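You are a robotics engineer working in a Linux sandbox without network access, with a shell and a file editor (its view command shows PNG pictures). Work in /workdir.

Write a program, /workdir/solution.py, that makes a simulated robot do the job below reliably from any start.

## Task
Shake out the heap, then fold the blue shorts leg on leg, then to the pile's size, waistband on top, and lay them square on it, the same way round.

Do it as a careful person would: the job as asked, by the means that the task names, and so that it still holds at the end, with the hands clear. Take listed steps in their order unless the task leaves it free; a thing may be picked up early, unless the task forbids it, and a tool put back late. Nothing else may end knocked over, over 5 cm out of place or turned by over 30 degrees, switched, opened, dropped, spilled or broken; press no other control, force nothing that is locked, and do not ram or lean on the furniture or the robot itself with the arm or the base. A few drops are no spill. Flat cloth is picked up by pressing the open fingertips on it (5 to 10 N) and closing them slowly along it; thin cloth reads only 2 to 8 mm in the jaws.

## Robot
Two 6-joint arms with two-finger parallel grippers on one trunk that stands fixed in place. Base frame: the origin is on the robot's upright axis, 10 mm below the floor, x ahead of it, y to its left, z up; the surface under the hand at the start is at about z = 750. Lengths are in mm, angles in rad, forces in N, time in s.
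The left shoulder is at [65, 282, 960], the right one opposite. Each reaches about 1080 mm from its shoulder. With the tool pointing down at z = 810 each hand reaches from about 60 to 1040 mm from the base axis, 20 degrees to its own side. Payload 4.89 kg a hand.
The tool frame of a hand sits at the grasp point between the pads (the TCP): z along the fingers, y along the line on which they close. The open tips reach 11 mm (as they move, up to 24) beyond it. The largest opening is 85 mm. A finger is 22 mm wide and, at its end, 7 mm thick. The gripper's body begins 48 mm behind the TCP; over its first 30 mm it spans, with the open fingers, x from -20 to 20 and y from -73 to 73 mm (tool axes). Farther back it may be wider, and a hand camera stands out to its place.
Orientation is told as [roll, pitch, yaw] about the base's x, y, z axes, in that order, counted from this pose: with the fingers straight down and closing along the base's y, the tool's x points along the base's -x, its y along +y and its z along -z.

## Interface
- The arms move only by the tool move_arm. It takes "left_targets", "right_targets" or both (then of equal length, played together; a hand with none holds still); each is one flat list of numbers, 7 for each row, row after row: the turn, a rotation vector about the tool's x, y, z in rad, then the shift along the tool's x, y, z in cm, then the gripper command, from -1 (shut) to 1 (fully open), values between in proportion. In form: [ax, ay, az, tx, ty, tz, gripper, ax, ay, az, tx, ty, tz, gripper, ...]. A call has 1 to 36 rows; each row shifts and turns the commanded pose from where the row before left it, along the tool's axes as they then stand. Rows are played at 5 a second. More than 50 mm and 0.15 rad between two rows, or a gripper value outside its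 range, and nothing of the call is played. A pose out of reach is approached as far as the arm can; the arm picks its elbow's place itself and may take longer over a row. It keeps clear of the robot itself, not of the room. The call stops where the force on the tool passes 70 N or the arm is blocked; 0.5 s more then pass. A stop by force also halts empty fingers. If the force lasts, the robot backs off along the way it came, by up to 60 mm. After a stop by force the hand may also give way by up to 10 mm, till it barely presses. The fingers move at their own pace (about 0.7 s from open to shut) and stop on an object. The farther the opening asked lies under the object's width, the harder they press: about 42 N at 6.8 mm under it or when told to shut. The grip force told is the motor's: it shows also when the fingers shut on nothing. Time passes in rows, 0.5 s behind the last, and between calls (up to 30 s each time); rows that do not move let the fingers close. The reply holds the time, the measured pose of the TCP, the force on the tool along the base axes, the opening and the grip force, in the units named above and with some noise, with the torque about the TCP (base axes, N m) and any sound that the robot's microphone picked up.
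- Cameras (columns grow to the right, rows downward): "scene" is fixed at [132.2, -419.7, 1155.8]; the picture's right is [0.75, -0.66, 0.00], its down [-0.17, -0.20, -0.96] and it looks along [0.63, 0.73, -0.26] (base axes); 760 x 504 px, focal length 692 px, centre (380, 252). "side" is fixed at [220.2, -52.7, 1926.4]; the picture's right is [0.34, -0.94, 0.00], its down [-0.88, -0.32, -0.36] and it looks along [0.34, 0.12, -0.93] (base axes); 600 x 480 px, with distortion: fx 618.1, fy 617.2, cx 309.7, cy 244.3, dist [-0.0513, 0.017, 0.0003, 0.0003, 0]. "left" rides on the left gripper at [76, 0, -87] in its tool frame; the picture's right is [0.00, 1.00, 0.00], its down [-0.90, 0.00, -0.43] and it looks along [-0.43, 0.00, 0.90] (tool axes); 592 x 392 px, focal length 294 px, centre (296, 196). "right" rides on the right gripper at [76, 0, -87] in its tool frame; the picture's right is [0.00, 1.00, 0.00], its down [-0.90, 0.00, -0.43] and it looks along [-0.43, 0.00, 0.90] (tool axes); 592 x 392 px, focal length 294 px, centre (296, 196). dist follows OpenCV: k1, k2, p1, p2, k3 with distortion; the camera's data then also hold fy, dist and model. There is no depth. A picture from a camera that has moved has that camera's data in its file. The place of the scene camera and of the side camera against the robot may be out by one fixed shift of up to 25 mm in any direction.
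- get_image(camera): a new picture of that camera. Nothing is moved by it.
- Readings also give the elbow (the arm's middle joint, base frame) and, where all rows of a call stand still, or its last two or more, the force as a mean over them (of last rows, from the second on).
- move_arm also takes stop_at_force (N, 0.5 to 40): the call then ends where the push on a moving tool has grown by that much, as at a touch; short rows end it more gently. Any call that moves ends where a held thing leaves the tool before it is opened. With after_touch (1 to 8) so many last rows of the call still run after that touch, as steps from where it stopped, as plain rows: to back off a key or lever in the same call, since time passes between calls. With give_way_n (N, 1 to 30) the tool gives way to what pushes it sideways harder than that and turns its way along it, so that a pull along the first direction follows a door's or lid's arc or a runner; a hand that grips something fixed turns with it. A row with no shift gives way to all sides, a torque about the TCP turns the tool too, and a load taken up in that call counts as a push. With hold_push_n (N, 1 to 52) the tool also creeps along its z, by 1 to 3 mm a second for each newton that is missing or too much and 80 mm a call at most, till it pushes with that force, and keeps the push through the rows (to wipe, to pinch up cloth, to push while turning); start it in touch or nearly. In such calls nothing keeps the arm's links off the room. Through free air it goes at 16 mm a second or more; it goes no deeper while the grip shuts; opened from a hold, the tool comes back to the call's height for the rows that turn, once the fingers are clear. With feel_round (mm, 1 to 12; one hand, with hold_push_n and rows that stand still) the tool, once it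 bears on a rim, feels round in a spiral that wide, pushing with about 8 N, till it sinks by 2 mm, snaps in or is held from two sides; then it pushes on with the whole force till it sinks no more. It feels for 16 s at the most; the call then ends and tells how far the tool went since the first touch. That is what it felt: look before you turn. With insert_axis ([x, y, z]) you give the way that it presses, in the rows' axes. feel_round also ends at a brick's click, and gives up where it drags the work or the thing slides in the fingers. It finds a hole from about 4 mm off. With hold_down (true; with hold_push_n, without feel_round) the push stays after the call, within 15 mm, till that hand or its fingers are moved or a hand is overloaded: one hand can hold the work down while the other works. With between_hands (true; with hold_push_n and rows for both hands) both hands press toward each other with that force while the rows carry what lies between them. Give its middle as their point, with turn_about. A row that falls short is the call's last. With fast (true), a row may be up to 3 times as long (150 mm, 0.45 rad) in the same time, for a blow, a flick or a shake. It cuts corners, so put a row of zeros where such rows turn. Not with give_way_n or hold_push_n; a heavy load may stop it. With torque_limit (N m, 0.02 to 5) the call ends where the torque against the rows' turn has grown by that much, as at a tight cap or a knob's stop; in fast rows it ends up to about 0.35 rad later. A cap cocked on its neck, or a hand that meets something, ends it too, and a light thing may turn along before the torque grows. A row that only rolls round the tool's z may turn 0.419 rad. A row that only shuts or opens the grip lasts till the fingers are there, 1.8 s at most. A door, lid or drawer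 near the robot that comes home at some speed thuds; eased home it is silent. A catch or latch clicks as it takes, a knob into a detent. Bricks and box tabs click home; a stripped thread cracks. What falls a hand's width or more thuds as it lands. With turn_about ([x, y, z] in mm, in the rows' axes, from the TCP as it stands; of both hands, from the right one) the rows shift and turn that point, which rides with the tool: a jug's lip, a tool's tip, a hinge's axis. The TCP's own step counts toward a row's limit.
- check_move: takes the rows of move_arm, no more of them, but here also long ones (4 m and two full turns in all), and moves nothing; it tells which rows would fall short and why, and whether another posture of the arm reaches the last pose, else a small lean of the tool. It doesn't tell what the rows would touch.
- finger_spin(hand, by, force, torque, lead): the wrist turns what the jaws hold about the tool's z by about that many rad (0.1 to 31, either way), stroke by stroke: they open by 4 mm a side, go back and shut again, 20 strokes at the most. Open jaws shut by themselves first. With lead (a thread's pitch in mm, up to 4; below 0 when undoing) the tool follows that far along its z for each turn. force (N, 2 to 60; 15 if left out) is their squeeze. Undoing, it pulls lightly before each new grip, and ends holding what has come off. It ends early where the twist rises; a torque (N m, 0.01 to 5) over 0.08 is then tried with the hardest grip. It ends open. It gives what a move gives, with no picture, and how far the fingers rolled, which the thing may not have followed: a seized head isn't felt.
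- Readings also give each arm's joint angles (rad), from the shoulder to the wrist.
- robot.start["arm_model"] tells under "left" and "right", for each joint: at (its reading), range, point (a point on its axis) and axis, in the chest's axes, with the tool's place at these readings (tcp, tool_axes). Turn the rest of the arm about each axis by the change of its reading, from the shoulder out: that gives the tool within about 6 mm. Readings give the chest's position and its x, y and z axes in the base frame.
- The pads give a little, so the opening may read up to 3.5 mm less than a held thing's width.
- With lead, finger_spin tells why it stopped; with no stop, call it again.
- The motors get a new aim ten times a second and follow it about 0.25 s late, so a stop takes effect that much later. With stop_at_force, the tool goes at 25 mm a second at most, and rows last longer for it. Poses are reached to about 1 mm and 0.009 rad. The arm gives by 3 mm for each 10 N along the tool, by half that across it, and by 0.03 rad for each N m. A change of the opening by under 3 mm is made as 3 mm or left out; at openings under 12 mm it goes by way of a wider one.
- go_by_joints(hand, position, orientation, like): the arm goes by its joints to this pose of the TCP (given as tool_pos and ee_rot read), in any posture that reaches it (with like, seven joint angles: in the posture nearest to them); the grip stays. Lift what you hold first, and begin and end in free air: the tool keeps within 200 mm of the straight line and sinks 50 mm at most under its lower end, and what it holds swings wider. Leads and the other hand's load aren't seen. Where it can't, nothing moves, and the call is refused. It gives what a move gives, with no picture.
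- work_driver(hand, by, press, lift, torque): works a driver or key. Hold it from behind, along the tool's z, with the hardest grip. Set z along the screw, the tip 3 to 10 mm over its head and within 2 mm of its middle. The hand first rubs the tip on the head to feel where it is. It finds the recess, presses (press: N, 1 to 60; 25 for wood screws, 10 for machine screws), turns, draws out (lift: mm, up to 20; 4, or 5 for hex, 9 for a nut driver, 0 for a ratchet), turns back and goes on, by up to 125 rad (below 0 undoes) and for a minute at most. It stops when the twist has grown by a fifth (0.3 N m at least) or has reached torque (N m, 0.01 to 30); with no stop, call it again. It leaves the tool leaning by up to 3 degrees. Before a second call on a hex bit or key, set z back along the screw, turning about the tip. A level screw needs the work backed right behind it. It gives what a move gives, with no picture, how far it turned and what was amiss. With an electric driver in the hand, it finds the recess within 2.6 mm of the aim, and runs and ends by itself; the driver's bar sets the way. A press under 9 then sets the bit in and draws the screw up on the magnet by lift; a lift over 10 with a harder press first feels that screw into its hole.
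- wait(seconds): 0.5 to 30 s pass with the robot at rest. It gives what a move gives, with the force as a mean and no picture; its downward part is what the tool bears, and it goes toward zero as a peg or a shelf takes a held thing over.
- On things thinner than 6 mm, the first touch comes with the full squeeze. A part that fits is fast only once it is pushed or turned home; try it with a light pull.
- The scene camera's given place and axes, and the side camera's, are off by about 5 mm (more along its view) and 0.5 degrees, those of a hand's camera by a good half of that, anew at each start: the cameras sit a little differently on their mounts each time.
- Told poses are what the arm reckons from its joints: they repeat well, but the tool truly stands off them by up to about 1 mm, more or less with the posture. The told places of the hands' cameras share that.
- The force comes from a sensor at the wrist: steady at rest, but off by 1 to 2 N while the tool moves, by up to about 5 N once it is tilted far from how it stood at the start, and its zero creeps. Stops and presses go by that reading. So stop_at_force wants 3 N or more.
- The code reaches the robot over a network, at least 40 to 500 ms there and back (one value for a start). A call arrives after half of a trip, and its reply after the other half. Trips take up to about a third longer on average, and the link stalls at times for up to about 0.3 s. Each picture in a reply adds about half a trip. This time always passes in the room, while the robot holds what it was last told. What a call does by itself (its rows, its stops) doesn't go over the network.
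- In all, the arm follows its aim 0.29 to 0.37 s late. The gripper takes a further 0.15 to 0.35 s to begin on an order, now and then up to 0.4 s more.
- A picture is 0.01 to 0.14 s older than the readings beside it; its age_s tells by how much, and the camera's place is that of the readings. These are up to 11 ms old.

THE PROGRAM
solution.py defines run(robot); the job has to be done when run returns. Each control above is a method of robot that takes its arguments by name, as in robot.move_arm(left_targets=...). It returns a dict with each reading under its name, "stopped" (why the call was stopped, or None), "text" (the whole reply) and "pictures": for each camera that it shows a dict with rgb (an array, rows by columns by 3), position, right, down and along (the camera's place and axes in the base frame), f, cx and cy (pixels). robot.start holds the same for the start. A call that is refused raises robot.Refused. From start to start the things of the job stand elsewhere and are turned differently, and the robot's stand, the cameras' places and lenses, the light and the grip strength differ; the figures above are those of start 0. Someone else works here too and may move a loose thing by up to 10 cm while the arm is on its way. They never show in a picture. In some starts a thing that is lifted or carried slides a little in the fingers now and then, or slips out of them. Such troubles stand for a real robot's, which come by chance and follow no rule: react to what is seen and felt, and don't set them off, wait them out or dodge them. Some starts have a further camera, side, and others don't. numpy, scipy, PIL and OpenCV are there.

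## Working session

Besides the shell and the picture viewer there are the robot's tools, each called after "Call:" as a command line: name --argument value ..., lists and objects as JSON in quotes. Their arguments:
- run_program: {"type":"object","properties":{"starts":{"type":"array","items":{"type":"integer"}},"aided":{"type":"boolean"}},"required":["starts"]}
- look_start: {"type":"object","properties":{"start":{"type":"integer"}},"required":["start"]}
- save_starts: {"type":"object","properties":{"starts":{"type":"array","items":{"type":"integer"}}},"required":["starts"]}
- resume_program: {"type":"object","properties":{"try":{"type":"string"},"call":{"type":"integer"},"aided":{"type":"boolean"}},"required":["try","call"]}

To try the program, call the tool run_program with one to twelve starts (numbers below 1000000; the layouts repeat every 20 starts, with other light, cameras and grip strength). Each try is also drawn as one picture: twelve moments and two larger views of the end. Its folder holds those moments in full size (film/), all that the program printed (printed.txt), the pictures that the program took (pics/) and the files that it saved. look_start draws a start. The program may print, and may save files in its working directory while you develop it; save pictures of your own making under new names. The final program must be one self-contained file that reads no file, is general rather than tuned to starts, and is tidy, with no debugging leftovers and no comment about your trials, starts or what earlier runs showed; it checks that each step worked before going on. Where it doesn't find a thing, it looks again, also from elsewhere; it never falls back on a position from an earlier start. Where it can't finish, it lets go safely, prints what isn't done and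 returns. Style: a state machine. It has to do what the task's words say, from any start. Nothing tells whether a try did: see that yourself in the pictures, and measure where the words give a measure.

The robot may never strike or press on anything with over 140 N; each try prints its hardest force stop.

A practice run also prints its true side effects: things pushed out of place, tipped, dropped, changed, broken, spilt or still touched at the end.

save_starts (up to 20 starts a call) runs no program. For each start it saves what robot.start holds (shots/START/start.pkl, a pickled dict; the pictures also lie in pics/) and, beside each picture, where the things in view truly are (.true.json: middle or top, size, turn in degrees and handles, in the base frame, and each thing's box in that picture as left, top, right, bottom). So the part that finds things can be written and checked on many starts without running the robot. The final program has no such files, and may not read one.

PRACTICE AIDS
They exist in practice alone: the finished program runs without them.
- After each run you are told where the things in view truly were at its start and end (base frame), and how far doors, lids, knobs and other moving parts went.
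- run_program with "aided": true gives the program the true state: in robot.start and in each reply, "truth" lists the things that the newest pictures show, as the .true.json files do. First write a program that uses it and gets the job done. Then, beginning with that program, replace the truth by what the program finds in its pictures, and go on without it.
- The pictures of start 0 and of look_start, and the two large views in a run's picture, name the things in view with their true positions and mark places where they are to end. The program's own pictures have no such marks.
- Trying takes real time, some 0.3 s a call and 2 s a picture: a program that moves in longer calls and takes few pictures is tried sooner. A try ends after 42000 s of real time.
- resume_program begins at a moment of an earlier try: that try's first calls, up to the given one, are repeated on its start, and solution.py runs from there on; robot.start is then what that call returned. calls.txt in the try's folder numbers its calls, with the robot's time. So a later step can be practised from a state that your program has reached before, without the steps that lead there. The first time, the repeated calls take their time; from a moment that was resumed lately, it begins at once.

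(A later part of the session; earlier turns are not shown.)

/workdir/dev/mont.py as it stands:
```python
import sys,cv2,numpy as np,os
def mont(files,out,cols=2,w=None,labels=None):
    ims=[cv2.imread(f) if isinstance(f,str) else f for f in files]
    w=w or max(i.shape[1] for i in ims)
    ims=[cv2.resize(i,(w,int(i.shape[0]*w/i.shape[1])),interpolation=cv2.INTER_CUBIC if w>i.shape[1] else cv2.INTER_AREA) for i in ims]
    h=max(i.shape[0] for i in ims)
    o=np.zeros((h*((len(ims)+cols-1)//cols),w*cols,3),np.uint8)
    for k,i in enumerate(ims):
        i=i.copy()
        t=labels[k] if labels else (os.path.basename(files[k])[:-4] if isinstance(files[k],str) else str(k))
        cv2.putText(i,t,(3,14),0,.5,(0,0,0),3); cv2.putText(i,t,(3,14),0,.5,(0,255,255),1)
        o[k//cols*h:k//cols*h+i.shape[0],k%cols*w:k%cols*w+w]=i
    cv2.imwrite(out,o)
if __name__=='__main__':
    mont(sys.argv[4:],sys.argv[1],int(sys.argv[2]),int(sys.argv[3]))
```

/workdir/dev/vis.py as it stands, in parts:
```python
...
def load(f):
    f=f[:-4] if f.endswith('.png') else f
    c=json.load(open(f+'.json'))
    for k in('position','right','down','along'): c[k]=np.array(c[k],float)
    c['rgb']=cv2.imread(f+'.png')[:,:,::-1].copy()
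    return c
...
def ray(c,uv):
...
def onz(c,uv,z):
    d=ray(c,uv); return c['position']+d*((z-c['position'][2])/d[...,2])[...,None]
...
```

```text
truly, at the start (base frame, mm): blue shorts middle [625.0, 82.0, 769.0], its own corners (two of the hem, then the upper outer ends) [[601.0, 128.0, 739.0], [602.0, 15.0, 739.0], [576.0, 21.0, 767.0], [571.0, 99.0, 739.0]], the middle of its top edge [653.0, 0.0, 788.0], 21% lying open; folded shorts middle [457.0, 430.0, 771.0], turned -69.0 degrees; folded shorts middle [453.0, 426.0, 754.0], turned -71.0 degrees; work board middle [463.0, 430.0, 742.0], turned -70.0 degrees; letter box door of flat 7 middle [626.0, -503.0, 1004.0], turned to 0.0 degrees (shut 0.0, open 88.0)
truly, at the end (base frame, mm): blue shorts middle [625.0, 82.0, 769.0], its own corners (two of the hem, then the upper outer ends) [[601.0, 128.0, 739.0], [602.0, 15.0, 739.0], [576.0, 21.0, 767.0], [571.0, 99.0, 739.0]], the middle of its top edge [653.0, 0.0, 788.0], 21% lying open; letter box lock of flat 5 middle [528.0, -526.0, 1113.0], turned to 0.0 degrees (shut 0.0, open 90.0); letter box door of flat 6 middle [357.0, -528.0, 1129.0], turned to 0.0 degrees (shut 0.0, open 88.0); letter box door of flat 8 middle [357.0, -528.0, 1004.0], turned to 0.0 degrees (shut 0.0, open 88.0); letter box lock of flat 7 middle [528.0, -526.0, 988.0], turned to 0.0 degrees (shut 0.0, open 90.0); letter flap of flat 7 middle [626.0, -503.0, 1038.0], turned to -0.0 degrees (shut 0.0, open 80.0); letter box door of flat 5 middle [626.0, -503.0, 1129.0], turned to 0.0 degrees (shut 0.0, open 88.0); letter box door of flat 7 middle [626.0, -503.0, 1004.0], turned to 0.0 degrees (shut 0.0, open 88.0); letter flap of flat 5 middle [626.0, -503.0, 1163.0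], turned to -0.0 degrees (shut 0.0, open 80.0); folded shorts middle [457.0, 430.0, 771.0], turned -69.0 degrees; folded shorts middle [453.0, 426.0, 754.0], turned -71.0 degrees; work board middle [463.0, 430.0, 742.0], turned -70.0 degrees
truly, parts that move: letter box door of flat 7 turns from 0 (shut) to 88 (open) degrees: 0 at the start, 0 to 0 on the way, 0 at the end; letter flap of flat 6 turns from 0 (shut) to 80 (open) degrees: -0 at the start, -0 to -0 on the way, -0 at the end; letter box door of flat 6 turns from 0 (shut) to 88 (open) degrees: 0 at the start, 0 to 0 on the way, 0 at the end; letter flap of flat 5 turns from 0 (shut) to 80 (open) degrees: -0 at the start, -0 to -0 on the way, -0 at the end; letter box lock of flat 5 turns from 0 (shut) to 90 (open) degrees: 0 at the start, 0 to 0 on the way, 0 at the end; letter flap of flat 8 turns from 0 (shut) to 80 (open) degrees: -0 at the start, -0 to -0 on the way, -0 at the end; letter box door of flat 5 turns from 0 (shut) to 88 (open) degrees: 0 at the start, 0 to 0 on the way, 0 at the end; letter box door of flat 8 turns from 0 (shut) to 88 (open) degrees: 0 at the start, 0 to 0 on the way, 0 at the end
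ight [532.7, -174.6, 1056.4] [0.0, 0.0, 0.0] F [0.0, 0.0, 0.0] op 85.3 0.0
     {'centre': [625.0, 82.0, 769.0], 'corners': [[493.0, 188.0, 769.0], [553.0, -16.0, 755.0], [686.0, -55.0, 808.0], [765.0, 146.0, 739.0]], 'top_z': 833.0, 'own_corners': [[601.0, 128.0, 739.0], [602.0, 15.0, 739.0], [576.0, 21.0, 767.0], [571.0, 99.0, 739.0]], 'lies_open': 0.21, 'neck': [653.0, 0.0, 788.0]}
look t 5.1 stop None pics [] wall 8400.8
    left [400.2, 200.1, 1379.7] [0.002, 0.103, 0.003] F [0.7, 0.1, -0.2] op 85.3 0.1
    right [399.5, -199.8, 1380.0] [0.0, 0.101, -0.002] F [0.7, -0.1, -0.2] op 85.3 0.0
     {'centre': [625.0, 82.0, 769.0], 'corners': [[493.0, 188.0, 769.0], [553.0, -16.0, 755.0], [686.0, -55.0, 808.0], [765.0, 146.0, 739.0]], 'top_z': 833.0, 'own_corners': [[601.0, 128.0, 739.0], [602.0, 15.0, 739.0], [576.0, 21.0, 767.0], [571.0, 99.0, 739.0]], 'lies_open': 0.21, 'neck': [653.0, 0.0, 788.0]}
look t 7.5 stop None pics [] wall 8402.9
    left [400.5, 199.4, 1200.0] [0.299, 0.295, -0.002] F [1.1, 0.9, 1.3] op 85.3 0.0
    right [400.4, -199.8, 1199.8] [-0.299, 0.302, 0.002] F [1.1, -0.2, 1.3] op 85.3 0.0
     {'centre': [625.0, 82.0, 769.0], 'corners': [[493.0, 188.0, 769.0], [553.0, -16.0, 755.0], [686.0, -55.0, 808.0], [765.0, 146.0, 739.0]], 'top_z': 833.0, 'own_corners': [[601.0, 128.0, 739.0], [602.0, 15.0, 739.0], [576.0, 21.0, 767.0], [571.0, 99.0, 739.0]], 'lies_open': 0.21, 'neck': [653.0, 0.0, 788.0]}
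look t 10.9 stop None pics [] wall 8405.7
    left [445.9, 153.5, 1062.0] [0.099, -1.179, 0.199] F [-0.1, -2.8, 0.1] op 85.3 0.1
    right [441.6, -158.7, 1075.4] [-0.208, -1.04, -0.271] F [0.7, 0.8, 0.6] op 85.3 0.1
     {'centre': [625.0, 82.0, 769.0], 'corners': [[493.0, 188.0, 769.0], [553.0, -16.0, 755.0], [686.0, -55.0, 808.0], [765.0, 146.0, 739.0]], 'top_z': 833.0, 'own_corners': [[601.0, 128.0, 739.0], [602.0, 15.0, 739.0], [576.0, 21.0, 767.0], [571.0, 99.0, 739.0]], 'lies_open': 0.21, 'neck': [653.0, 0.0, 788.0]}
end t 10.9 stop None pics [] wall 8406.7
    left [445.9, 153.5, 1062.0] [0.099, -1.179, 0.199] F [-0.1, -2.8, 0.1] op 85.3 0.1
    right [441.6, -158.7, 1075.4] [-0.208, -1.04, -0.271] F [0.7, 0.8, 0.6] op 85.3 0.1
     {'centre': [625.0, 82.0, 769.0], 'corners': [[493.0, 188.0, 769.0], [553.0, -16.0, 755.0], [686.0, -55.0, 808.0], [765.0, 146.0, 739.0]], 'top_z': 833.0, 'own_corners': [[601.0, 128.0, 739.0], [602.0, 15.0, 739.0], [576.0, 21.0, 767.0], [571.0, 99.0, 739.0]], 'lies_open': 0.21, 'neck': [653.0, 0.0, 788.0]}

start 34: the program ran to its end; ended at 11 s after 10 calls; force stops 0; side effects: none; picture: runs/003_start34/film.png
truly, at the start (base frame, mm): blue shorts middle [615.0, 52.0, 772.0], its own corners (two of the hem, then the upper outer ends) [[664.0, 43.0, 740.0], [652.0, 160.0, 740.0], [543.0, 167.0, 744.0], [525.0, 18.0, 742.0]], the middle of its top edge [590.0, 126.0, 741.0], 18% lying open; folded shorts middle [433.0, 435.0, 772.0], turned -89.0 degrees; folded shorts middle [426.0, 424.0, 756.0], turned -91.0 degrees; work board middle [439.0, 433.0, 744.0], turned -90.0 degrees
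truly, at the end (base frame, mm): blue shorts middle [615.0, 52.0, 772.0], its own corners (two of the hem, then the upper outer ends) [[664.0, 43.0, 740.0], [652.0, 160.0, 740.0], [543.0, 167.0, 744.0], [525.0, 18.0, 742.0]], the middle of its top edge [590.0, 126.0, 741.0], 18% lying open; letter box lock of flat 5 middle [478.0, -526.0, 1114.0], turned to 0.0 degrees (shut 0.0, open 90.0); letter flap of flat 7 middle [578.0, -508.0, 1039.0], turned to -0.0 degrees (shut 0.0, open 80.0); letter box door of flat 5 middle [577.0, -507.0, 1131.0], turned to 0.0 degrees (shut 0.0, open 88.0); letter box lock of flat 7 middle [478.0, -526.0, 989.0], turned to 0.0 degrees (shut 0.0, open 90.0); letter box door of flat 7 middle [577.0, -507.0, 1006.0], turned to 0.0 degrees (shut 0.0, open 88.0); letter flap of flat 5 middle [578.0, -508.0, 1164.0], turned to -0.0 degrees (shut 0.0, open 80.0); folded shorts middle [433.0, 435.0, 772.0], turned -89.0 degrees; folded shorts middle [426.0, 424.0, 756.0], turned -91.0 degrees; work board middle [439.0, 433.0, 744.0], turned -90.0 degrees
truly, parts that move: letter flap of flat 6 turns from 0 (shut) to 80 (open) degrees: -0 at the start, -0 to -0 on the way, -0 at the end; letter flap of flat 5 turns from 0 (shut) to 80 (open) degrees: -0 at the start, -0 to -0 on the way, -0 at the end; letter box door of flat 6 turns from 0 (shut) to 88 (open) degrees: 0 at the start, 0 to 0 on the way, 0 at the end; letter box lock of flat 5 turns from 0 (shut) to 90 (open) degrees: 0 at the start, 0 to 0 on the way, 0 at the end; letter box door of flat 5 turns from 0 (shut) to 88 (open) degrees: 0 at the start, 0 to 0 on the way, 0 at the end; letter flap of flat 8 turns from 0 (shut) to 80 (open) degrees: -0 at the start, -0 to -0 on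 the way, -0 at the end; letter box door of flat 8 turns from 0 (shut) to 88 (open) degrees: 0 at the start, 0 to 0 on the way, 0 at the end; letter flap of flat 7 turns from 0 (shut) to 80 (open) degrees: -0 at the start, -0 to -0 on the way, -0 at the end
, 1058.5] [0.0, -0.002, -0.002] F [0.0, 0.0, 0.0] op 85.3 0.1
     {'centre': [615.0, 52.0, 772.0], 'corners': [[655.0, 175.0, 741.0], [493.0, 112.0, 750.0], [566.0, -50.0, 741.0], [708.0, -5.0, 785.0]], 'top_z': 861.0, 'own_corners': [[664.0, 43.0, 740.0], [652.0, 160.0, 740.0], [543.0, 167.0, 744.0], [525.0, 18.0, 742.0]], 'lies_open': 0.18, 'neck': [590.0, 126.0, 741.0]}
look t 3.8 stop None pics [] wall 8400.1
    left [400.8, 200.8, 1379.8] [-0.004, 0.098, 0.0] F [0.4, 0.3, -0.5] op 85.3 0.0
    right [400.9, -199.4, 1380.2] [-0.002, 0.103, 0.004] F [0.2, 0.2, -0.2] op 85.3 0.0
     {'centre': [615.0, 52.0, 772.0], 'corners': [[655.0, 175.0, 741.0], [493.0, 112.0, 750.0], [566.0, -50.0, 741.0], [708.0, -5.0, 785.0]], 'top_z': 861.0, 'own_corners': [[664.0, 43.0, 740.0], [652.0, 160.0, 740.0], [543.0, 167.0, 744.0], [525.0, 18.0, 742.0]], 'lies_open': 0.18, 'neck': [590.0, 126.0, 741.0]}
look t 6.5 stop None pics [] wall 8402.3
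    left [399.7, 199.8, 1200.3] [0.298, 0.302, 0.001] F [-0.1, -0.6, 0.2] op 85.3 0.1
    right [399.8, -200.4, 1199.8] [-0.3, 0.298, 0.0] F [0.8, -0.4, 1.1] op 85.3 0.0
     {'centre': [615.0, 52.0, 772.0], 'corners': [[655.0, 175.0, 741.0], [493.0, 112.0, 750.0], [566.0, -50.0, 741.0], [708.0, -5.0, 785.0]], 'top_z': 861.0, 'own_corners': [[664.0, 43.0, 740.0], [652.0, 160.0, 740.0], [543.0, 167.0, 744.0], [525.0, 18.0, 742.0]], 'lies_open': 0.18, 'neck': [590.0, 126.0, 741.0]}
look t 10.2 stop None pics [] wall 8405.4
    left [445.4, 154.3, 1061.6] [0.103, -1.182, 0.194] F [0.8, -1.5, -1.4] op 85.3 0.0
    right [440.8, -158.4, 1075.1] [-0.202, -1.044, -0.276] F [-1.8, -2.6, 0.5] op 85.3 0.1
     {'centre': [615.0, 52.0, 772.0], 'corners': [[655.0, 175.0, 741.0], [493.0, 112.0, 750.0], [566.0, -50.0, 741.0], [708.0, -5.0, 785.0]], 'top_z': 861.0, 'own_corners': [[664.0, 43.0, 740.0], [652.0, 160.0, 740.0], [543.0, 167.0, 744.0], [525.0, 18.0, 742.0]], 'lies_open': 0.18, 'neck': [590.0, 126.0, 741.0]}
end t 10.2 stop None pics [] wall 8406.3
    left [445.4, 154.3, 1061.6] [0.103, -1.182, 0.194] F [0.8, -1.5, -1.4] op 85.3 0.0
    right [440.8, -158.4, 1075.1] [-0.202, -1.044, -0.276] F [-1.8, -2.6, 0.5] op 85.3 0.1
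     {'centre': [615.0, 52.0, 772.0], 'corners': [[655.0, 175.0, 741.0], [493.0, 112.0, 750.0], [566.0, -50.0, 741.0], [708.0, -5.0, 785.0]], 'top_z': 861.0, 'own_corners': [[664.0, 43.0, 740.0], [652.0, 160.0, 740.0], [543.0, 167.0, 744.0], [525.0, 18.0, 742.0]], 'lies_open': 0.18, 'neck': [590.0, 126.0, 741.0]}

start 35: the program ran to its end; ended at 12 s after 10 calls; force stops 0; side effects: none; picture: runs/003_start35/film.png
truly, at the start (base frame, mm): blue shorts middle [586.0, -12.0, 771.0], its own corners (two of the hem, then the upper outer ends) [[566.0, 36.0, 742.0], [557.0, -77.0, 742.0], [531.0, -68.0, 769.0], [534.0, 10.0, 742.0]], the middle of its top edge [606.0, -96.0, 790.0], 21% lying open; letter box door of flat 7 middle [535.0, -594.0, 1007.0], turned to 0.0 degrees (shut 0.0, open 88.0); letter flap of flat 7 middle [535.0, -595.0, 1040.0], turned to -0.0 degrees (shut 0.0, open 80.0); letter box door of flat 5 middle [535.0, -594.0, 1132.0], turned to 0.0 degrees (shut 0.0, open 88.0); guest towel middle [806.0, -536.0, 764.0], its own corners [[766.0, -537.0, 743.0], [892.0, -613.0, 743.0], [920.0, -488.0, 743.0], [649.0, -524.0, 743.0]], 26% lying open; work board middle [833.0, 129.0, 1365.0], turned -90.0 degrees; letter box lock of flat 7 middle [435.0, -609.0, 990.0], turned to 0.0 degrees (shut 0.0, open 90.0); folded shorts middle [392.0, 377.0, 773.0], turned -89.0 degrees; folded shorts middle [385.0, 363.0, 757.0], turned -92.0 degrees; work board middle [397.0, 375.0, 745.0], turned -90.0 degrees
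truly, at the end (base frame, mm): blue shorts middle [586.0, -12.0, 771.0], its own corners (two of the hem, then the upper outer ends) [[566.0, 36.0, 742.0], [557.0, -77.0, 742.0], [531.0, -68.0, 769.0], [534.0, 10.0, 742.0]], the middle of its top edge [606.0, -96.0, 790.0], 21% lying open; folded shorts middle [392.0, 377.0, 773.0], turned -89.0 degrees; folded shorts middle [385.0, 363.0, 757.0], turned -92.0 degrees; work board middle [397.0, 375.0, 745.0], turned -90.0 degrees; letter flap of flat 7 middle [535.0, -595.0, 1040.0], turned to -0.0 degrees (shut 0.0, open 80.0); letter box door of flat 5 middle [535.0, -594.0, 1132.0], turned to 0.0 degrees (shut 0.0, open 88.0)
truly, parts that move: letter box door of flat 7 turns from 0 (shut) to 88 (open) degrees: 0 at the start, 0 to 0 on the way, 0 at the end; letter flap of flat 7 turns from 0 (shut) to 80 (open) degrees: -0 at the start, -0 to -0 on the way, -0 at the end; letter box door of flat 5 turns from 0 (shut) to 88 (open) degrees: 0 at the start, 0 to 0 on the way, 0 at the end; letter box lock of flat 7 turns from 0 (shut) to 90 (open) degrees: 0 at the start, 0 to 0 on the way, 0 at the end; letter flap of flat 8 turns from 0 (shut) to 80 (open) degrees: -0 at the start, -0 to -0 on the way, -0 at the end; letter box door of flat 8 turns from 0 (shut) to 88 (open) degrees: 0 at the start, 0 to 0 on the way, 0 at the end; letter box door of flat 6 turns from 0 (shut) to 88 (open) degrees: 0 at the start, 0 to 0 on the way, 0 at the end; letter flap of flat 5 turns from 0 (shut) to 80 (open) degrees: -0 at the start, -0 to -0 on the way, -0 at the end
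8] [0.0, 0.0, 0.0] F [0.0, 0.0, 0.0] op 85.2 0.0
     {'centre': [586.0, -12.0, 771.0], 'corners': [[464.0, 105.0, 771.0], [505.0, -103.0, 757.0], [634.0, -153.0, 811.0], [730.0, 40.0, 742.0]], 'top_z': 835.0, 'own_corners': [[566.0, 36.0, 742.0], [557.0, -77.0, 742.0], [531.0, -68.0, 769.0], [534.0, 10.0, 742.0]], 'lies_open': 0.21, 'neck': [606.0, -96.0, 790.0]}
look t 4.7 stop None pics [] wall 8400.6
    left [400.8, 199.4, 1380.3] [0.0, 0.098, 0.0] F [-0.3, 0.5, 0.1] op 85.2 0.1
    right [400.5, -200.5, 1380.9] [0.002, 0.098, -0.002] F [0.4, -0.8, -0.2] op 85.2 0.1
     {'centre': [586.0, -12.0, 771.0], 'corners': [[464.0, 105.0, 771.0], [505.0, -103.0, 757.0], [634.0, -153.0, 811.0], [730.0, 40.0, 742.0]], 'top_z': 835.0, 'own_corners': [[566.0, 36.0, 742.0], [557.0, -77.0, 742.0], [531.0, -68.0, 769.0], [534.0, 10.0, 742.0]], 'lies_open': 0.21, 'neck': [606.0, -96.0, 790.0]}
look t 7.5 stop None pics [] wall 8402.9
    left [399.1, 200.2, 1200.6] [0.307, 0.302, 0.0] F [-0.6, -0.7, -0.1] op 85.2 0.1
    right [398.9, -199.7, 1200.1] [-0.298, 0.302, 0.005] F [1.5, -0.4, -0.7] op 85.2 0.0
     {'centre': [586.0, -12.0, 771.0], 'corners': [[464.0, 105.0, 771.0], [505.0, -103.0, 757.0], [634.0, -153.0, 811.0], [730.0, 40.0, 742.0]], 'top_z': 835.0, 'own_corners': [[566.0, 36.0, 742.0], [557.0, -77.0, 742.0], [531.0, -68.0, 769.0], [534.0, 10.0, 742.0]], 'lies_open': 0.21, 'neck': [606.0, -96.0, 790.0]}
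look t 11.4 stop None pics [] wall 8406.0
    left [445.5, 154.1, 1061.3] [0.089, -1.178, 0.213] F [0.6, -1.5, 1.3] op 85.2 0.1
    right [441.5, -158.9, 1075.1] [-0.218, -1.039, -0.258] F [-0.7, 3.3, 1.3] op 85.2 0.1
     {'centre': [586.0, -12.0, 771.0], 'corners': [[464.0, 105.0, 771.0], [505.0, -103.0, 757.0], [634.0, -153.0, 811.0], [730.0, 40.0, 742.0]], 'top_z': 835.0, 'own_corners': [[566.0, 36.0, 742.0], [557.0, -77.0, 742.0], [531.0, -68.0, 769.0], [534.0, 10.0, 742.0]], 'lies_open': 0.21, 'neck': [606.0, -96.0, 790.0]}
end t 11.4 stop None pics [] wall 8407.0
    left [445.5, 154.1, 1061.3] [0.089, -1.178, 0.213] F [0.6, -1.5, 1.3] op 85.2 0.1
    right [441.5, -158.9, 1075.1] [-0.218, -1.039, -0.258] F [-0.7, 3.3, 1.3] op 85.2 0.1
     {'centre': [586.0, -12.0, 771.0], 'corners': [[464.0, 105.0, 771.0], [505.0, -103.0, 757.0], [634.0, -153.0, 811.0], [730.0, 40.0, 742.0]], 'top_z': 835.0, 'own_corners': [[566.0, 36.0, 742.0], [557.0, -77.0, 742.0], [531.0, -68.0, 769.0], [534.0, 10.0, 742.0]], 'lies_open': 0.21, 'neck': [606.0, -96.0, 790.0]}
```

```bash
cd /workdir
python3 dev/mont.py v/a.jpg 3 592 runs/003_start21/pics/00[3-9]*.png runs/003_start21/pics/01*.png runs/003_start32/pics/00[3-9]*.png runs/003_start32/pics/01*.png; ls runs/003_start*/pics/000_side.png | wc -l
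```

```text
12
```

View /workdir/v/a.jpg

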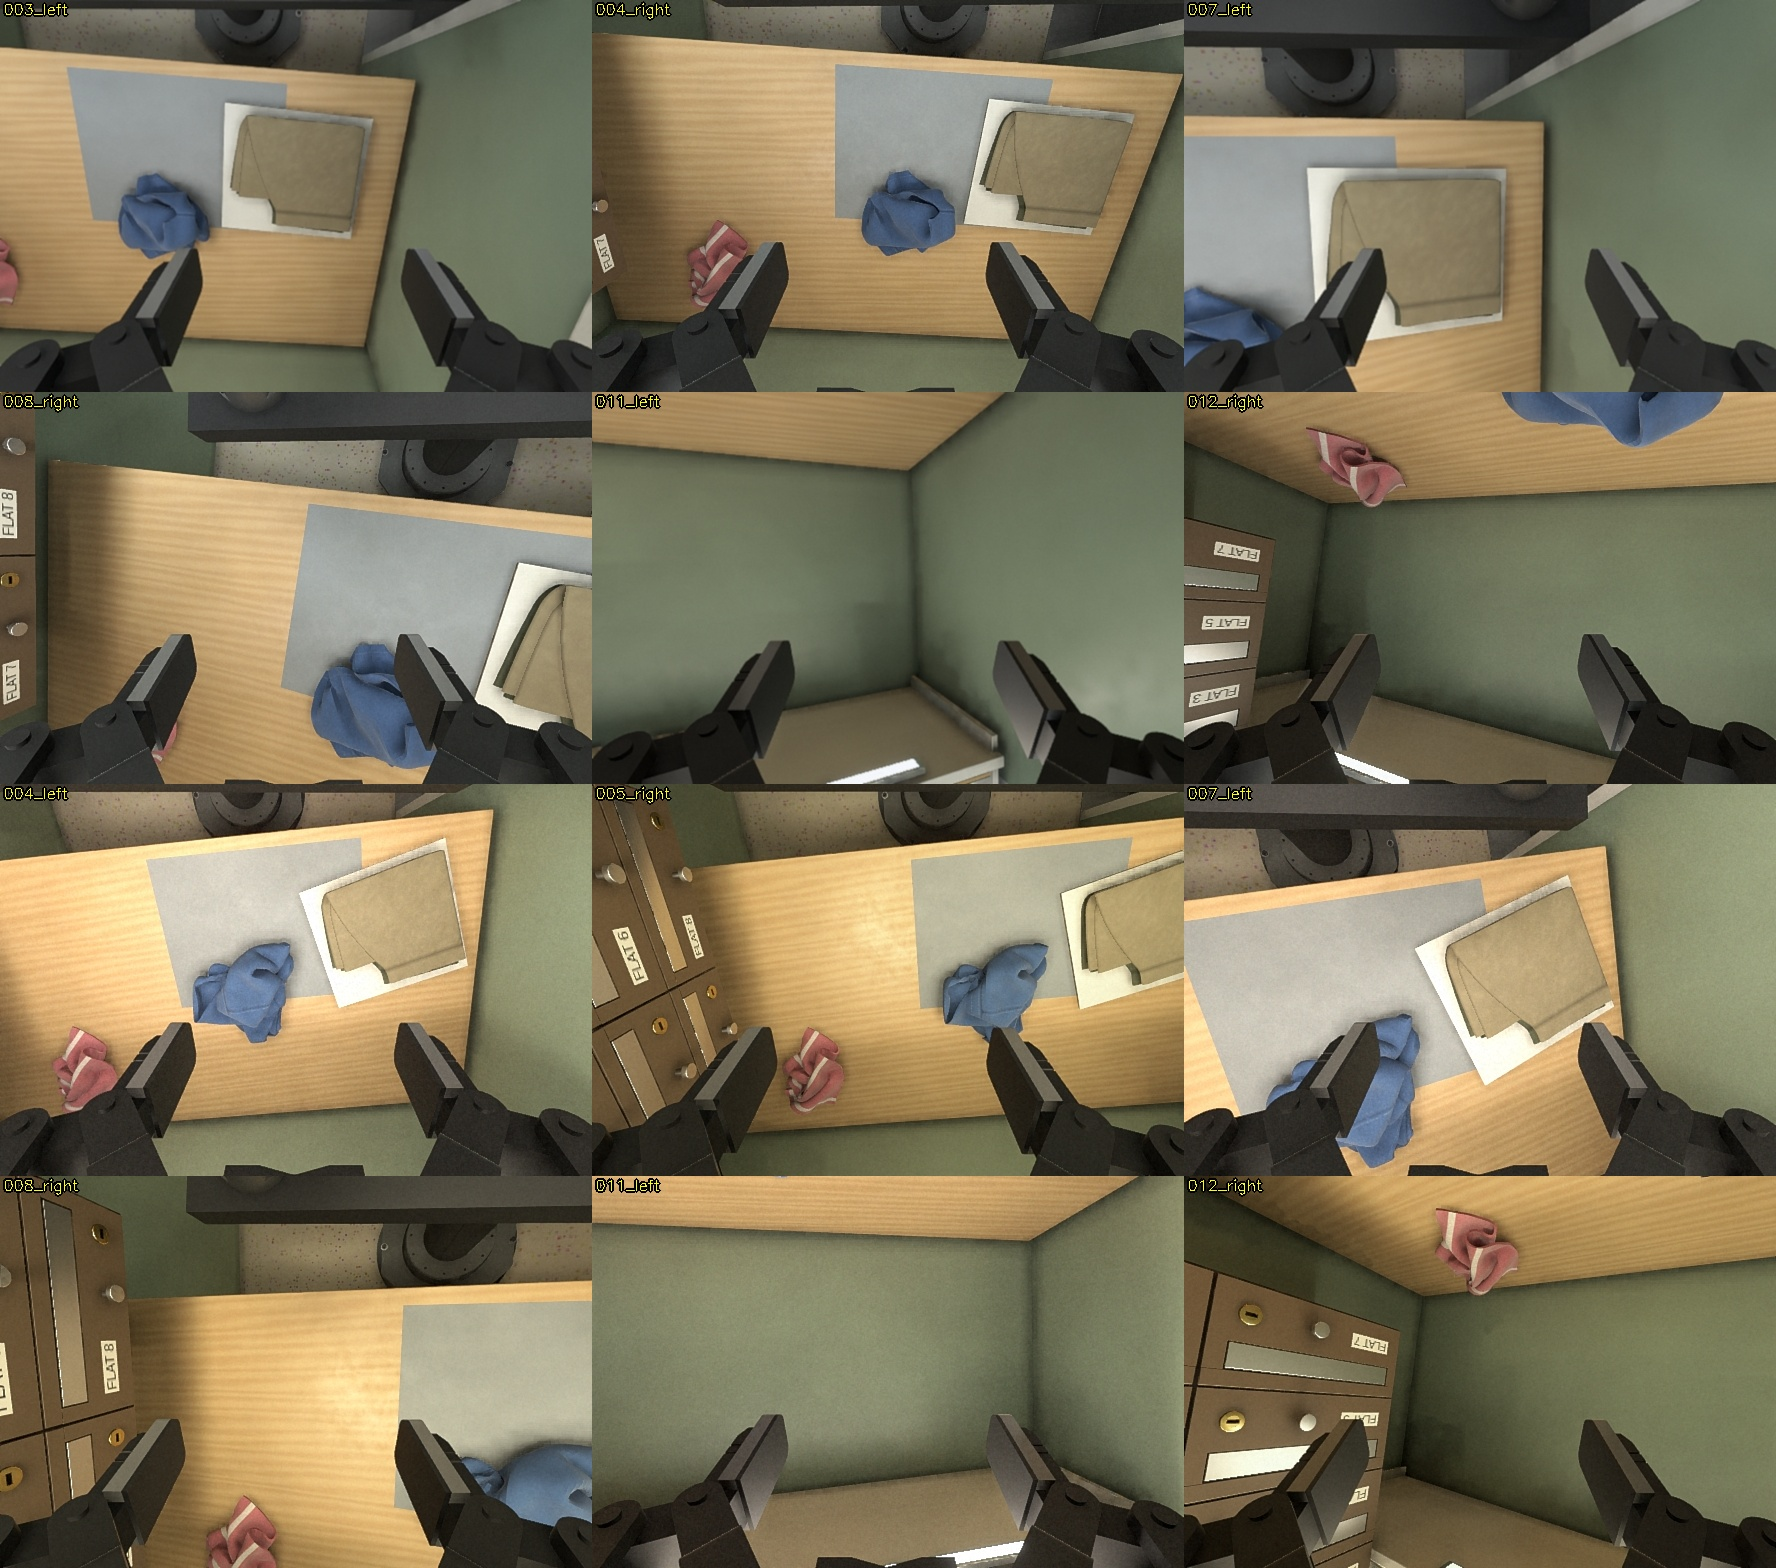

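```bash
cd /workdir && cat > dev/room0.py <<'EOF'
import sys,glob,json; sys.path.insert(0,'dev')
from vis import *
from scipy import ndimage as ndi
np.set_printoptions(precision=2,suppress=True,linewidth=150)
Z={20:749,21:748.5,22:743.5,23:749.5,24:739.5,25:735.5,27:743.5,29:738.5,31:733.5,32:737.5,34:739.5,35:740.5}
ims=[]
for s,z in Z.items():
    fl=sorted(glob.glob(f'runs/003_start{s}/pics/*left.png'));fr=sorted(glob.glob(f'runs/003_start{s}/pics/*right.png'))
    c=load(fl[1])
    im=cv2.GaussianBlur(c['rgb'].astype(np.float32),(0,0),1.0)+2
    L=np.log(im); ch=np.stack([L[...,0]-L[...,1],L[...,1]-L[...,2]],-1)
    warm=(ch[...,0]>.1)&(ch[...,1]>.2)&(im[...,0]>80)
    w=np.median(ch[warm],0)
    m=(np.abs(ch-w)/[.09,.17]).max(-1)<1
    m=ndi.binary_opening(m&(im[...,0]>60),iterations=1)
    lab,n=ndi.label(m); sz=np.bincount(lab.ravel()); sz[0]=0; m=sz[lab]>1500
    v,u=np.nonzero(m); P=onz(c,np.stack([u,v],1),z)[:,:2]
    fp=np.array([P[k][np.argmin(P[k,0])] for y in range(-350,400,20) if (k:=np.abs(P[:,1]-y)<10).any()])
    from scipy.stats import theilslopes
    a,b=theilslopes(fp[:,0],fp[:,1],method='joint')[:2]
    eu=np.array([1,-a])/np.hypot(1,a); ev=np.array([eu[1],-eu[0]])
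    u0=np.median(fp@eu); U=P@eu-u0; V=P@ev
    v0=np.median([V[k].min() for x in range(20,500,20) if (k:=np.abs(U-x)<10).any()])
    T={}
    for f in glob.glob(f'shots/{s%20}/pics/*.true.json'):
        for t in json.load(open(f))['things']:
            p=np.array(t['centre']); T[t['name']+('_hi' if p[2]>1300 else '')]=np.array([p[:2]@eu-u0,p[:2]@ev-v0]).round()
    print(s,'yaw %.1f u0 %.0f v0 %.0f depth %.0f'%(np.degrees(np.arctan2(eu[1],eu[0])),u0,v0,np.percentile(U,99.8)),w,[T.get(k) for k in('letter box door of flat 7','work board_hi','work board','guest towel','blue shorts')])
    if s in(21,32):
        for f,pts in ((fl[3],{21:[(914-592,686-392),(997-592,750-392),(918-592,766-392),(830-592,780-392)],32:[(1035-592,1468-1176),(1022-592,1555-1176)]}[s]),(fr[3],{21:[(1310-1184,680-392),(1340-1184,758-392),(1275-1184,538-392)],32:[(1403-1184,1476-1176),(1400-1184,1316-1176)]}[s])):
            c=load(f)
            for uv in pts:
                d=ray(c,uv); o=c['position']
                out=[]
                for h in (580,600):
                    p=onz(c,uv,z+h); out.append((h,round(p[:2]@eu-u0),round(p[:2]@ev-v0)))
                t=(1205+v0-o[:2]@ev)/(d[:2]@ev); p=o+t*d
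                print('   ',uv,out,'on v=1205:',round(p[:2]@eu-u0),round(p[2]-z))
EOF
python3 dev/room0.py
```

```text
20 yaw 4.3 u0 253 v0 -638 depth 808 [0.15 0.34] [None, array([626., 463.]), array([219., 261.]), None, array([377., 602.])]
21 yaw -4.1 u0 270 v0 -502 depth 799 [0.19 0.36] [None, None, array([248., 274.]), None, array([393., 592.])]
    (322, 294) [(580, 754, 30), (600, 800, 9)] on v=1205: -1769 -532
    (405, 358) [(580, 446, 26), (600, 471, 4)] on v=1205: -943 -522
    (326, 374) [(580, 464, 163), (600, 490, 151)] on v=1205: -1755 -1101
    (238, 388) [(580, 489, 296), (600, 517, 292)] on v=1205: -6398 -4329
    (126, 288) [(580, 762, 1395), (600, 812, 1453)] on v=1205: 600 514
    (156, 366) [(580, 482, 973), (600, 512, 1001)] on v=1205: 729 748
    (91, 146) [(580, -1049, -1159), (600, -1130, -1285)] on v=1205: 471 205
22 yaw 5.5 u0 253 v0 -627 depth 802 [0.16 0.31] [None, array([626., 464.]), array([183., 277.]), None, array([404., 614.])]
23 yaw -3.4 u0 243 v0 -614 depth 816 [0.21 0.33] [array([ 319., 1183.]), None, array([250., 249.]), None, array([413., 615.])]
24 yaw -3.8 u0 236 v0 -639 depth 800 [0.2  0.35] [array([ 320., 1185.]), array([634., 469.]), array([218., 235.]), None, array([395., 630.])]
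25 yaw 3.6 u0 244 v0 -643 depth 810 [0.19 0.3 ] [None, None, array([227., 253.]), array([ 598., 1137.]), array([395., 637.])]
27 yaw -6.2 u0 268 v0 -577 depth 797 [0.2  0.37] [None, None, array([250., 252.]), None, array([382., 598.])]
29 yaw -6.0 u0 279 v0 -575 depth 812 [0.13 0.32] [None, None, array([223., 261.]), None, array([403., 607.])]
31 yaw 5.1 u0 269 v0 -587 depth 800 [0.2  0.35] [array([ 326., 1181.]), None, array([195., 245.]), array([ 597., 1123.]), array([404., 612.])]
32 yaw 3.6 u0 190 v0 -634 depth 862 [0.2  0.38] [array([ 403., 1175.]), None, array([299., 234.]), None, array([439., 591.])]
    (443, 292) [(580, 778, 21), (600, 820, -13)] on v=1205: -663 -103
    (430, 379) [(580, 515, 260), (600, 539, 242)] on v=1205: -734 -449
    (219, 300) [(580, 822, 1381), (600, 874, 1427)] on v=1205: 628 504
    (216, 140) [(580, -662, -70), (600, -722, -133)] on v=1205: 562 176
34 yaw 3.1 u0 224 v0 -645 depth 800 [0.18 0.31] [array([ 324., 1183.]), array([630., 463.]), array([238., 236.]), None, array([393., 626.])]
35 yaw 1.4 u0 626 v0 -544 depth 385 [0.2  0.34] [array([-105., 1151.]), None, array([-220.,  179.]), None, array([-40., 570.])]
```

```bash
cd /workdir && mkdir -p dev/p && cat > dev/p/10_head.py <<'EOF'
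"""Shake out a heap of blue shorts, fold them like the pile and lay them on it.

Lengths are in mm, angles in rad, forces in N.  Places are in the robot's base
frame, except (u, v): the depth from the table's front edge and the distance
from its left end.  A hand's pose is [x, y, z, yaw, side lean, forward lean].
"""
import itertools

import cv2
import numpy as np
from scipy import ndimage, optimize
from scipy.spatial.transform import Rotation

HANDS = ("left", "right")
SIDE = {"left": 1.0, "right": -1.0}
OTHER = {"left": "right", "right": "left"}
UP = np.array([0.0, 0.0, 1.0])


class Trouble(Exception):
    """A step did not go as it should."""


def unit(v):
    return v / np.maximum(np.linalg.norm(v, axis=-1, keepdims=True), 1e-9)


def heading(angle):
    return np.array([np.cos(angle), np.sin(angle)])


def bearing(v):
    return np.arctan2(v[..., 1], v[..., 0])


def left_of(v):
    return np.stack([-v[..., 1], v[..., 0]], -1)


def wrap(angle):
    return (angle + np.pi) % (2 * np.pi) - np.pi


def distance(a, b):
    return np.linalg.norm(np.asarray(a)[..., :2] - np.asarray(b)[..., :2], axis=-1)


EOF
cat > dev/p/20_room.py <<'EOF'
# ------------------------------------------------------------ room and arms

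class Room:
    """The alcove, placed by the table's front left corner, turn and height."""

    DEPTH = 800
    # Fixed furniture as (lowest, highest) corners in (u, v, height over the table).
    SHELF = ((440, -500, 580), (1500, 2000, 2000))
    LETTER_BOXES = ((-110, 1155, 190), (475, 2000, 2000))

    def __init__(self, corner, yaw, z):
        self.corner, self.yaw, self.z = np.asarray(corner, float), yaw, z
        self.axes = np.array([heading(yaw), -left_of(heading(yaw))])

    def uv(self, xy):
        return (np.asarray(xy)[..., :2] - self.corner) @ self.axes.T

    def xy(self, u, v):
        return self.corner + np.stack([u, v], -1) @ self.axes

    def clearance(self, points):
        """How far points are from the walls, the shelf and the letter boxes."""
        p = np.concatenate([self.uv(points), points[..., 2:] - self.z], -1)
        gaps = [p[..., 1], self.DEPTH - p[..., 0]]
        for low, high in (self.SHELF, self.LETTER_BOXES):
            out = np.maximum(low - p, p - high)
            gaps.append(np.linalg.norm(np.maximum(out, 0), axis=-1) + np.minimum(out.max(-1), 0))
        return np.min(gaps, 0)


TOOL_DOWN = np.diag([-1.0, 1.0, -1.0])
# Balls round the hand as (x, y, z, radius) in the tool's frame.
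HAND_BALLS = np.array([
    [0, 0, -255, 45], [0, 0, -205, 42], [0, 0, -160, 42], [0, 0, -115, 42], [76, 0, -92, 27],
    [-45, 0, -100, 24], [0, 36, -60, 30], [0, -36, -60, 30], [0, 20, -8, 24], [0, -20, -8, 24]], float)
# Balls along the upper arm, elbow, forearm and the two first wrist links: how many, how big.
LINK_BALLS = ((6, 56), (2, 60), (7, 44), (3, 44), (2, 44))
RADII = np.concatenate([np.full(n, r) for n, r in LINK_BALLS] + [HAND_BALLS[:, 3]])
UPPER_ARM, FOREARM, WRIST_OFFSET, WRIST_LINK, HAND_LENGTH = 425.0, 392.0, 134.0, 100.0, 242.0


def tool_axes(poses):
    """The tool's axes, as columns, at any array of poses."""
    flat = poses.reshape(-1, 6)
    lean = Rotation.from_rotvec(np.c_[flat[:, 4:], np.zeros(len(flat))])
    turn = Rotation.from_rotvec(flat[:, 3:4] * UP)
    return ((turn * lean).as_matrix() @ TOOL_DOWN).reshape(poses.shape[:-1] + (3, 3))


def arm_base(hand):
    return np.array([60.0, 420.0 * SIDE[hand], 960.0])


def arm_shape(hand, poses):
    """The centres of the arm's balls, elbow up, and how far the poses overtax its joints."""
    axes, base = tool_axes(poses), arm_base(hand)
    along = axes[..., 2]
    wrist3 = poses[..., :3] - HAND_LENGTH * along
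    radius = distance(wrist3, base)
    swing = bearing(wrist3 - base) + SIDE[hand] * np.arcsin(WRIST_OFFSET / np.maximum(radius, 140))
    out = np.stack([np.cos(swing), np.sin(swing), 0 * swing], -1)
    inward = SIDE[hand] * np.cross(out, UP)
    wrist2 = wrist3 - WRIST_LINK * SIDE[hand] * unit(np.cross(inward, along))
    wrist1 = wrist2 - WRIST_OFFSET * inward
    ahead, above = ((wrist1 - base) * out).sum(-1), wrist1[..., 2] - base[2]
    span = np.hypot(ahead, above)
    bend = (UPPER_ARM ** 2 + span ** 2 - FOREARM ** 2) / (2 * UPPER_ARM * span)
    rise = (np.arctan2(above, ahead) + np.arccos(np.clip(bend, -1, 1)))[..., None]
    elbow = base + UPPER_ARM * (np.cos(rise) * out + np.sin(rise) * UP)
    chain = [base + 138 * inward, elbow + 142 * inward, elbow + 12 * inward,
             wrist1 - 10 * inward, wrist2, wrist3]
    balls = [a + (b - a) * i / n
             for a, b, (n, _) in zip(chain, chain[1:], LINK_BALLS) for i in range(n)]
    in_hand = poses[..., None, :3] + HAND_BALLS[:, :3] @ np.swapaxes(axes, -1, -2)
    strain = np.stack([span - 780, 185 - span, 225 - radius,
                       300 * (np.abs((inward * along).sum(-1)) - 0.85),
                       150 * (np.abs(poses[..., 3] - swing) - 2.7)], -1)
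    return np.concatenate([np.stack(balls, -2), in_hand], -2), strain


def ball_gaps(a, b, radii_a, radii_b):
    square = (a * a).sum(-1)[..., None] + (b * b).sum(-1)[..., None, :] - 2 * a @ np.swapaxes(b, -1, -2)
    return (np.sqrt(np.maximum(square, 0)) - radii_b).min(-1) - radii_a


def crowding(room, poses):
    """By how much pairs of poses (..., 2, 6) cut into each safety margin."""
    balls, parts = [], []
    for i, hand in enumerate(HANDS):
        own, strain = arm_shape(hand, poses[..., i, :])
        balls.append(own)
        parts += [strain, 28 + RADII - room.clearance(own),
                  room.z + 45 + RADII[:-4] - own[..., :-4, 2],
                  30 - ball_gaps(own[..., -7:, :], own[..., :13, :], RADII[-7:], RADII[:13])]
    parts.append(36 - ball_gaps(*balls, RADII, RADII))
    return np.maximum(np.concatenate(parts, -1), 0)


TOLERATED = 13
PER_UNIT = np.array([1, 1, 1, 200, 200, 200.0])
MAX_BEND = np.array([400, 400, 400, 1.0, 1.35, 1.35])


def ease(room, poses, free):
    """Bend a path (rows, 2, 6) in its free entries till the arms have room.

    Returns the path and the deepest cut into a margin that is left.
    """
    free = np.broadcast_to(free, poses.shape)
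    worst = crowding(room, poses).max()
    if worst < 2 or not free.any():
        return poses, worst
    entries = np.argwhere(free.any(0))
    nudges = np.zeros((len(entries) + 1, 1, 2, 6))
    nudges[np.arange(len(entries)) + 1, 0, entries[:, 0], entries[:, 1]] = 0.05

    def bend_of(x):
        bend = np.zeros(poses.shape)
        bend[free] = x
        return bend

    def cost(x):
        bend = bend_of(x)
        cuts = (crowding(room, poses + (bend + nudges) / PER_UNIT) ** 2).sum(-1)
        steps = np.diff(bend, axis=0)
        slope = 0.01 * bend
        slope[1:] += 0.3 * steps
        slope[:-1] -= 0.3 * steps
        slope[:, entries[:, 0], entries[:, 1]] += (cuts[1:] - cuts[0]).T / 0.05
        return cuts[0].sum() + 0.005 * (bend ** 2).sum() + 0.15 * (steps ** 2).sum(), slope[free]

    high = np.broadcast_to(MAX_BEND * PER_UNIT, poses.shape)
    low = -high
    low[..., 2] = np.minimum(room.z + 130 - poses[..., 2], 0)
    found = optimize.minimize(cost, np.zeros(free.sum()), jac=True, method="L-BFGS-B",
                              bounds=np.c_[low[free], high[free]],
                              options={"maxiter": 40, "ftol": 1e-3})
    poses = poses + bend_of(found.x) / PER_UNIT
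    return poses, crowding(room, poses).max()


EOF
cat > dev/kin_test.py <<'EOF'
exec(open('dev/p/10_head.py').read()+open('dev/p/20_room.py').read())
import time
np.set_printoptions(precision=2,suppress=True,linewidth=150)
def pose(p,r):
    R=Rotation.from_euler('xyz',r); q=R.as_quat(); yaw=2*np.arctan2(q[2],q[3])
    return np.r_[p,yaw,(Rotation.from_rotvec(-yaw*UP)*R).as_rotvec()[:2]]
room=Room((205,655),0.075,749)
for h,p,r,e in [('left',[440.1, 400.2, 1100.0],[-0.002, 0.435, 0.0],[42.8, 408.9, 1385.1]),('right',[626.1, 81.5, 794.0],[0.003, -0.007, 0.003],[324.0, -251.1, 1247.0]),('left',[452.9, 398.5, 1067.6],[-0.281, -0.752, -0.873],None),('left',[445.9, 153.5, 1061.3],[0.112, -1.182, 0.187],None),('right',[441.6, -158.1, 1075.3],[-0.211, -1.037, -0.264],None)]:
    b,s=arm_shape(h,pose(p,r)); print(b[8],e,s,(room.clearance(b)-RADII).min())
P=np.zeros((20,2,6)); P[:,0]=[400,300,1100,0,0,0]; P[:,1]=np.linspace([350,-280,1480,0,0,0],[900,140,790,0,0,0],20)
f=np.zeros((2,6),bool); f[1,4:]=1
t=time.time(); Q,w=ease(room,P,f); print(time.time()-t,w); print(Q[::3,1])
EOF
python3 dev/kin_test.py
```

```text
[  44.5   403.83 1384.58] [42.8, 408.9, 1385.1] [-233.05 -361.95 -257.47 -225.36 -368.86] 72.45743474459294
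[ 321.05 -246.91 1247.51] [324.0, -251.1, 1247.0] [-133.06 -461.94 -529.54 -254.68 -323.37] 202.93281648335835
[ -23.37  323.14 1365.51] None [-371.49 -223.51 -146.07  -64.24 -142.41] 9.178065040948795
[  86.61  380.02 1382.45] None [-469.18 -125.82 -151.21  -15.49 -256.03] 221.3314135008252
[  46.35 -416.24 1384.93] None [-422.35 -172.65 -189.44   -7.97 -235.85] 109.95988806930245
0.04036688804626465 4.0757698786960646
[[ 350.   -280.   1480.      0.      0.01   -0.04]
 [ 436.84 -213.68 1371.05    0.      0.01   -0.05]
 [ 523.68 -147.37 1262.11    0.      0.01   -0.07]
 [ 610.53  -81.05 1153.16    0.      0.04   -0.13]
 [ 697.37  -14.74 1044.21    0.      0.08   -0.24]
 [ 784.21   51.58  935.26    0.      0.15   -0.29]
 [ 871.05  117.89  826.32    0.      0.25   -0.42]]
```

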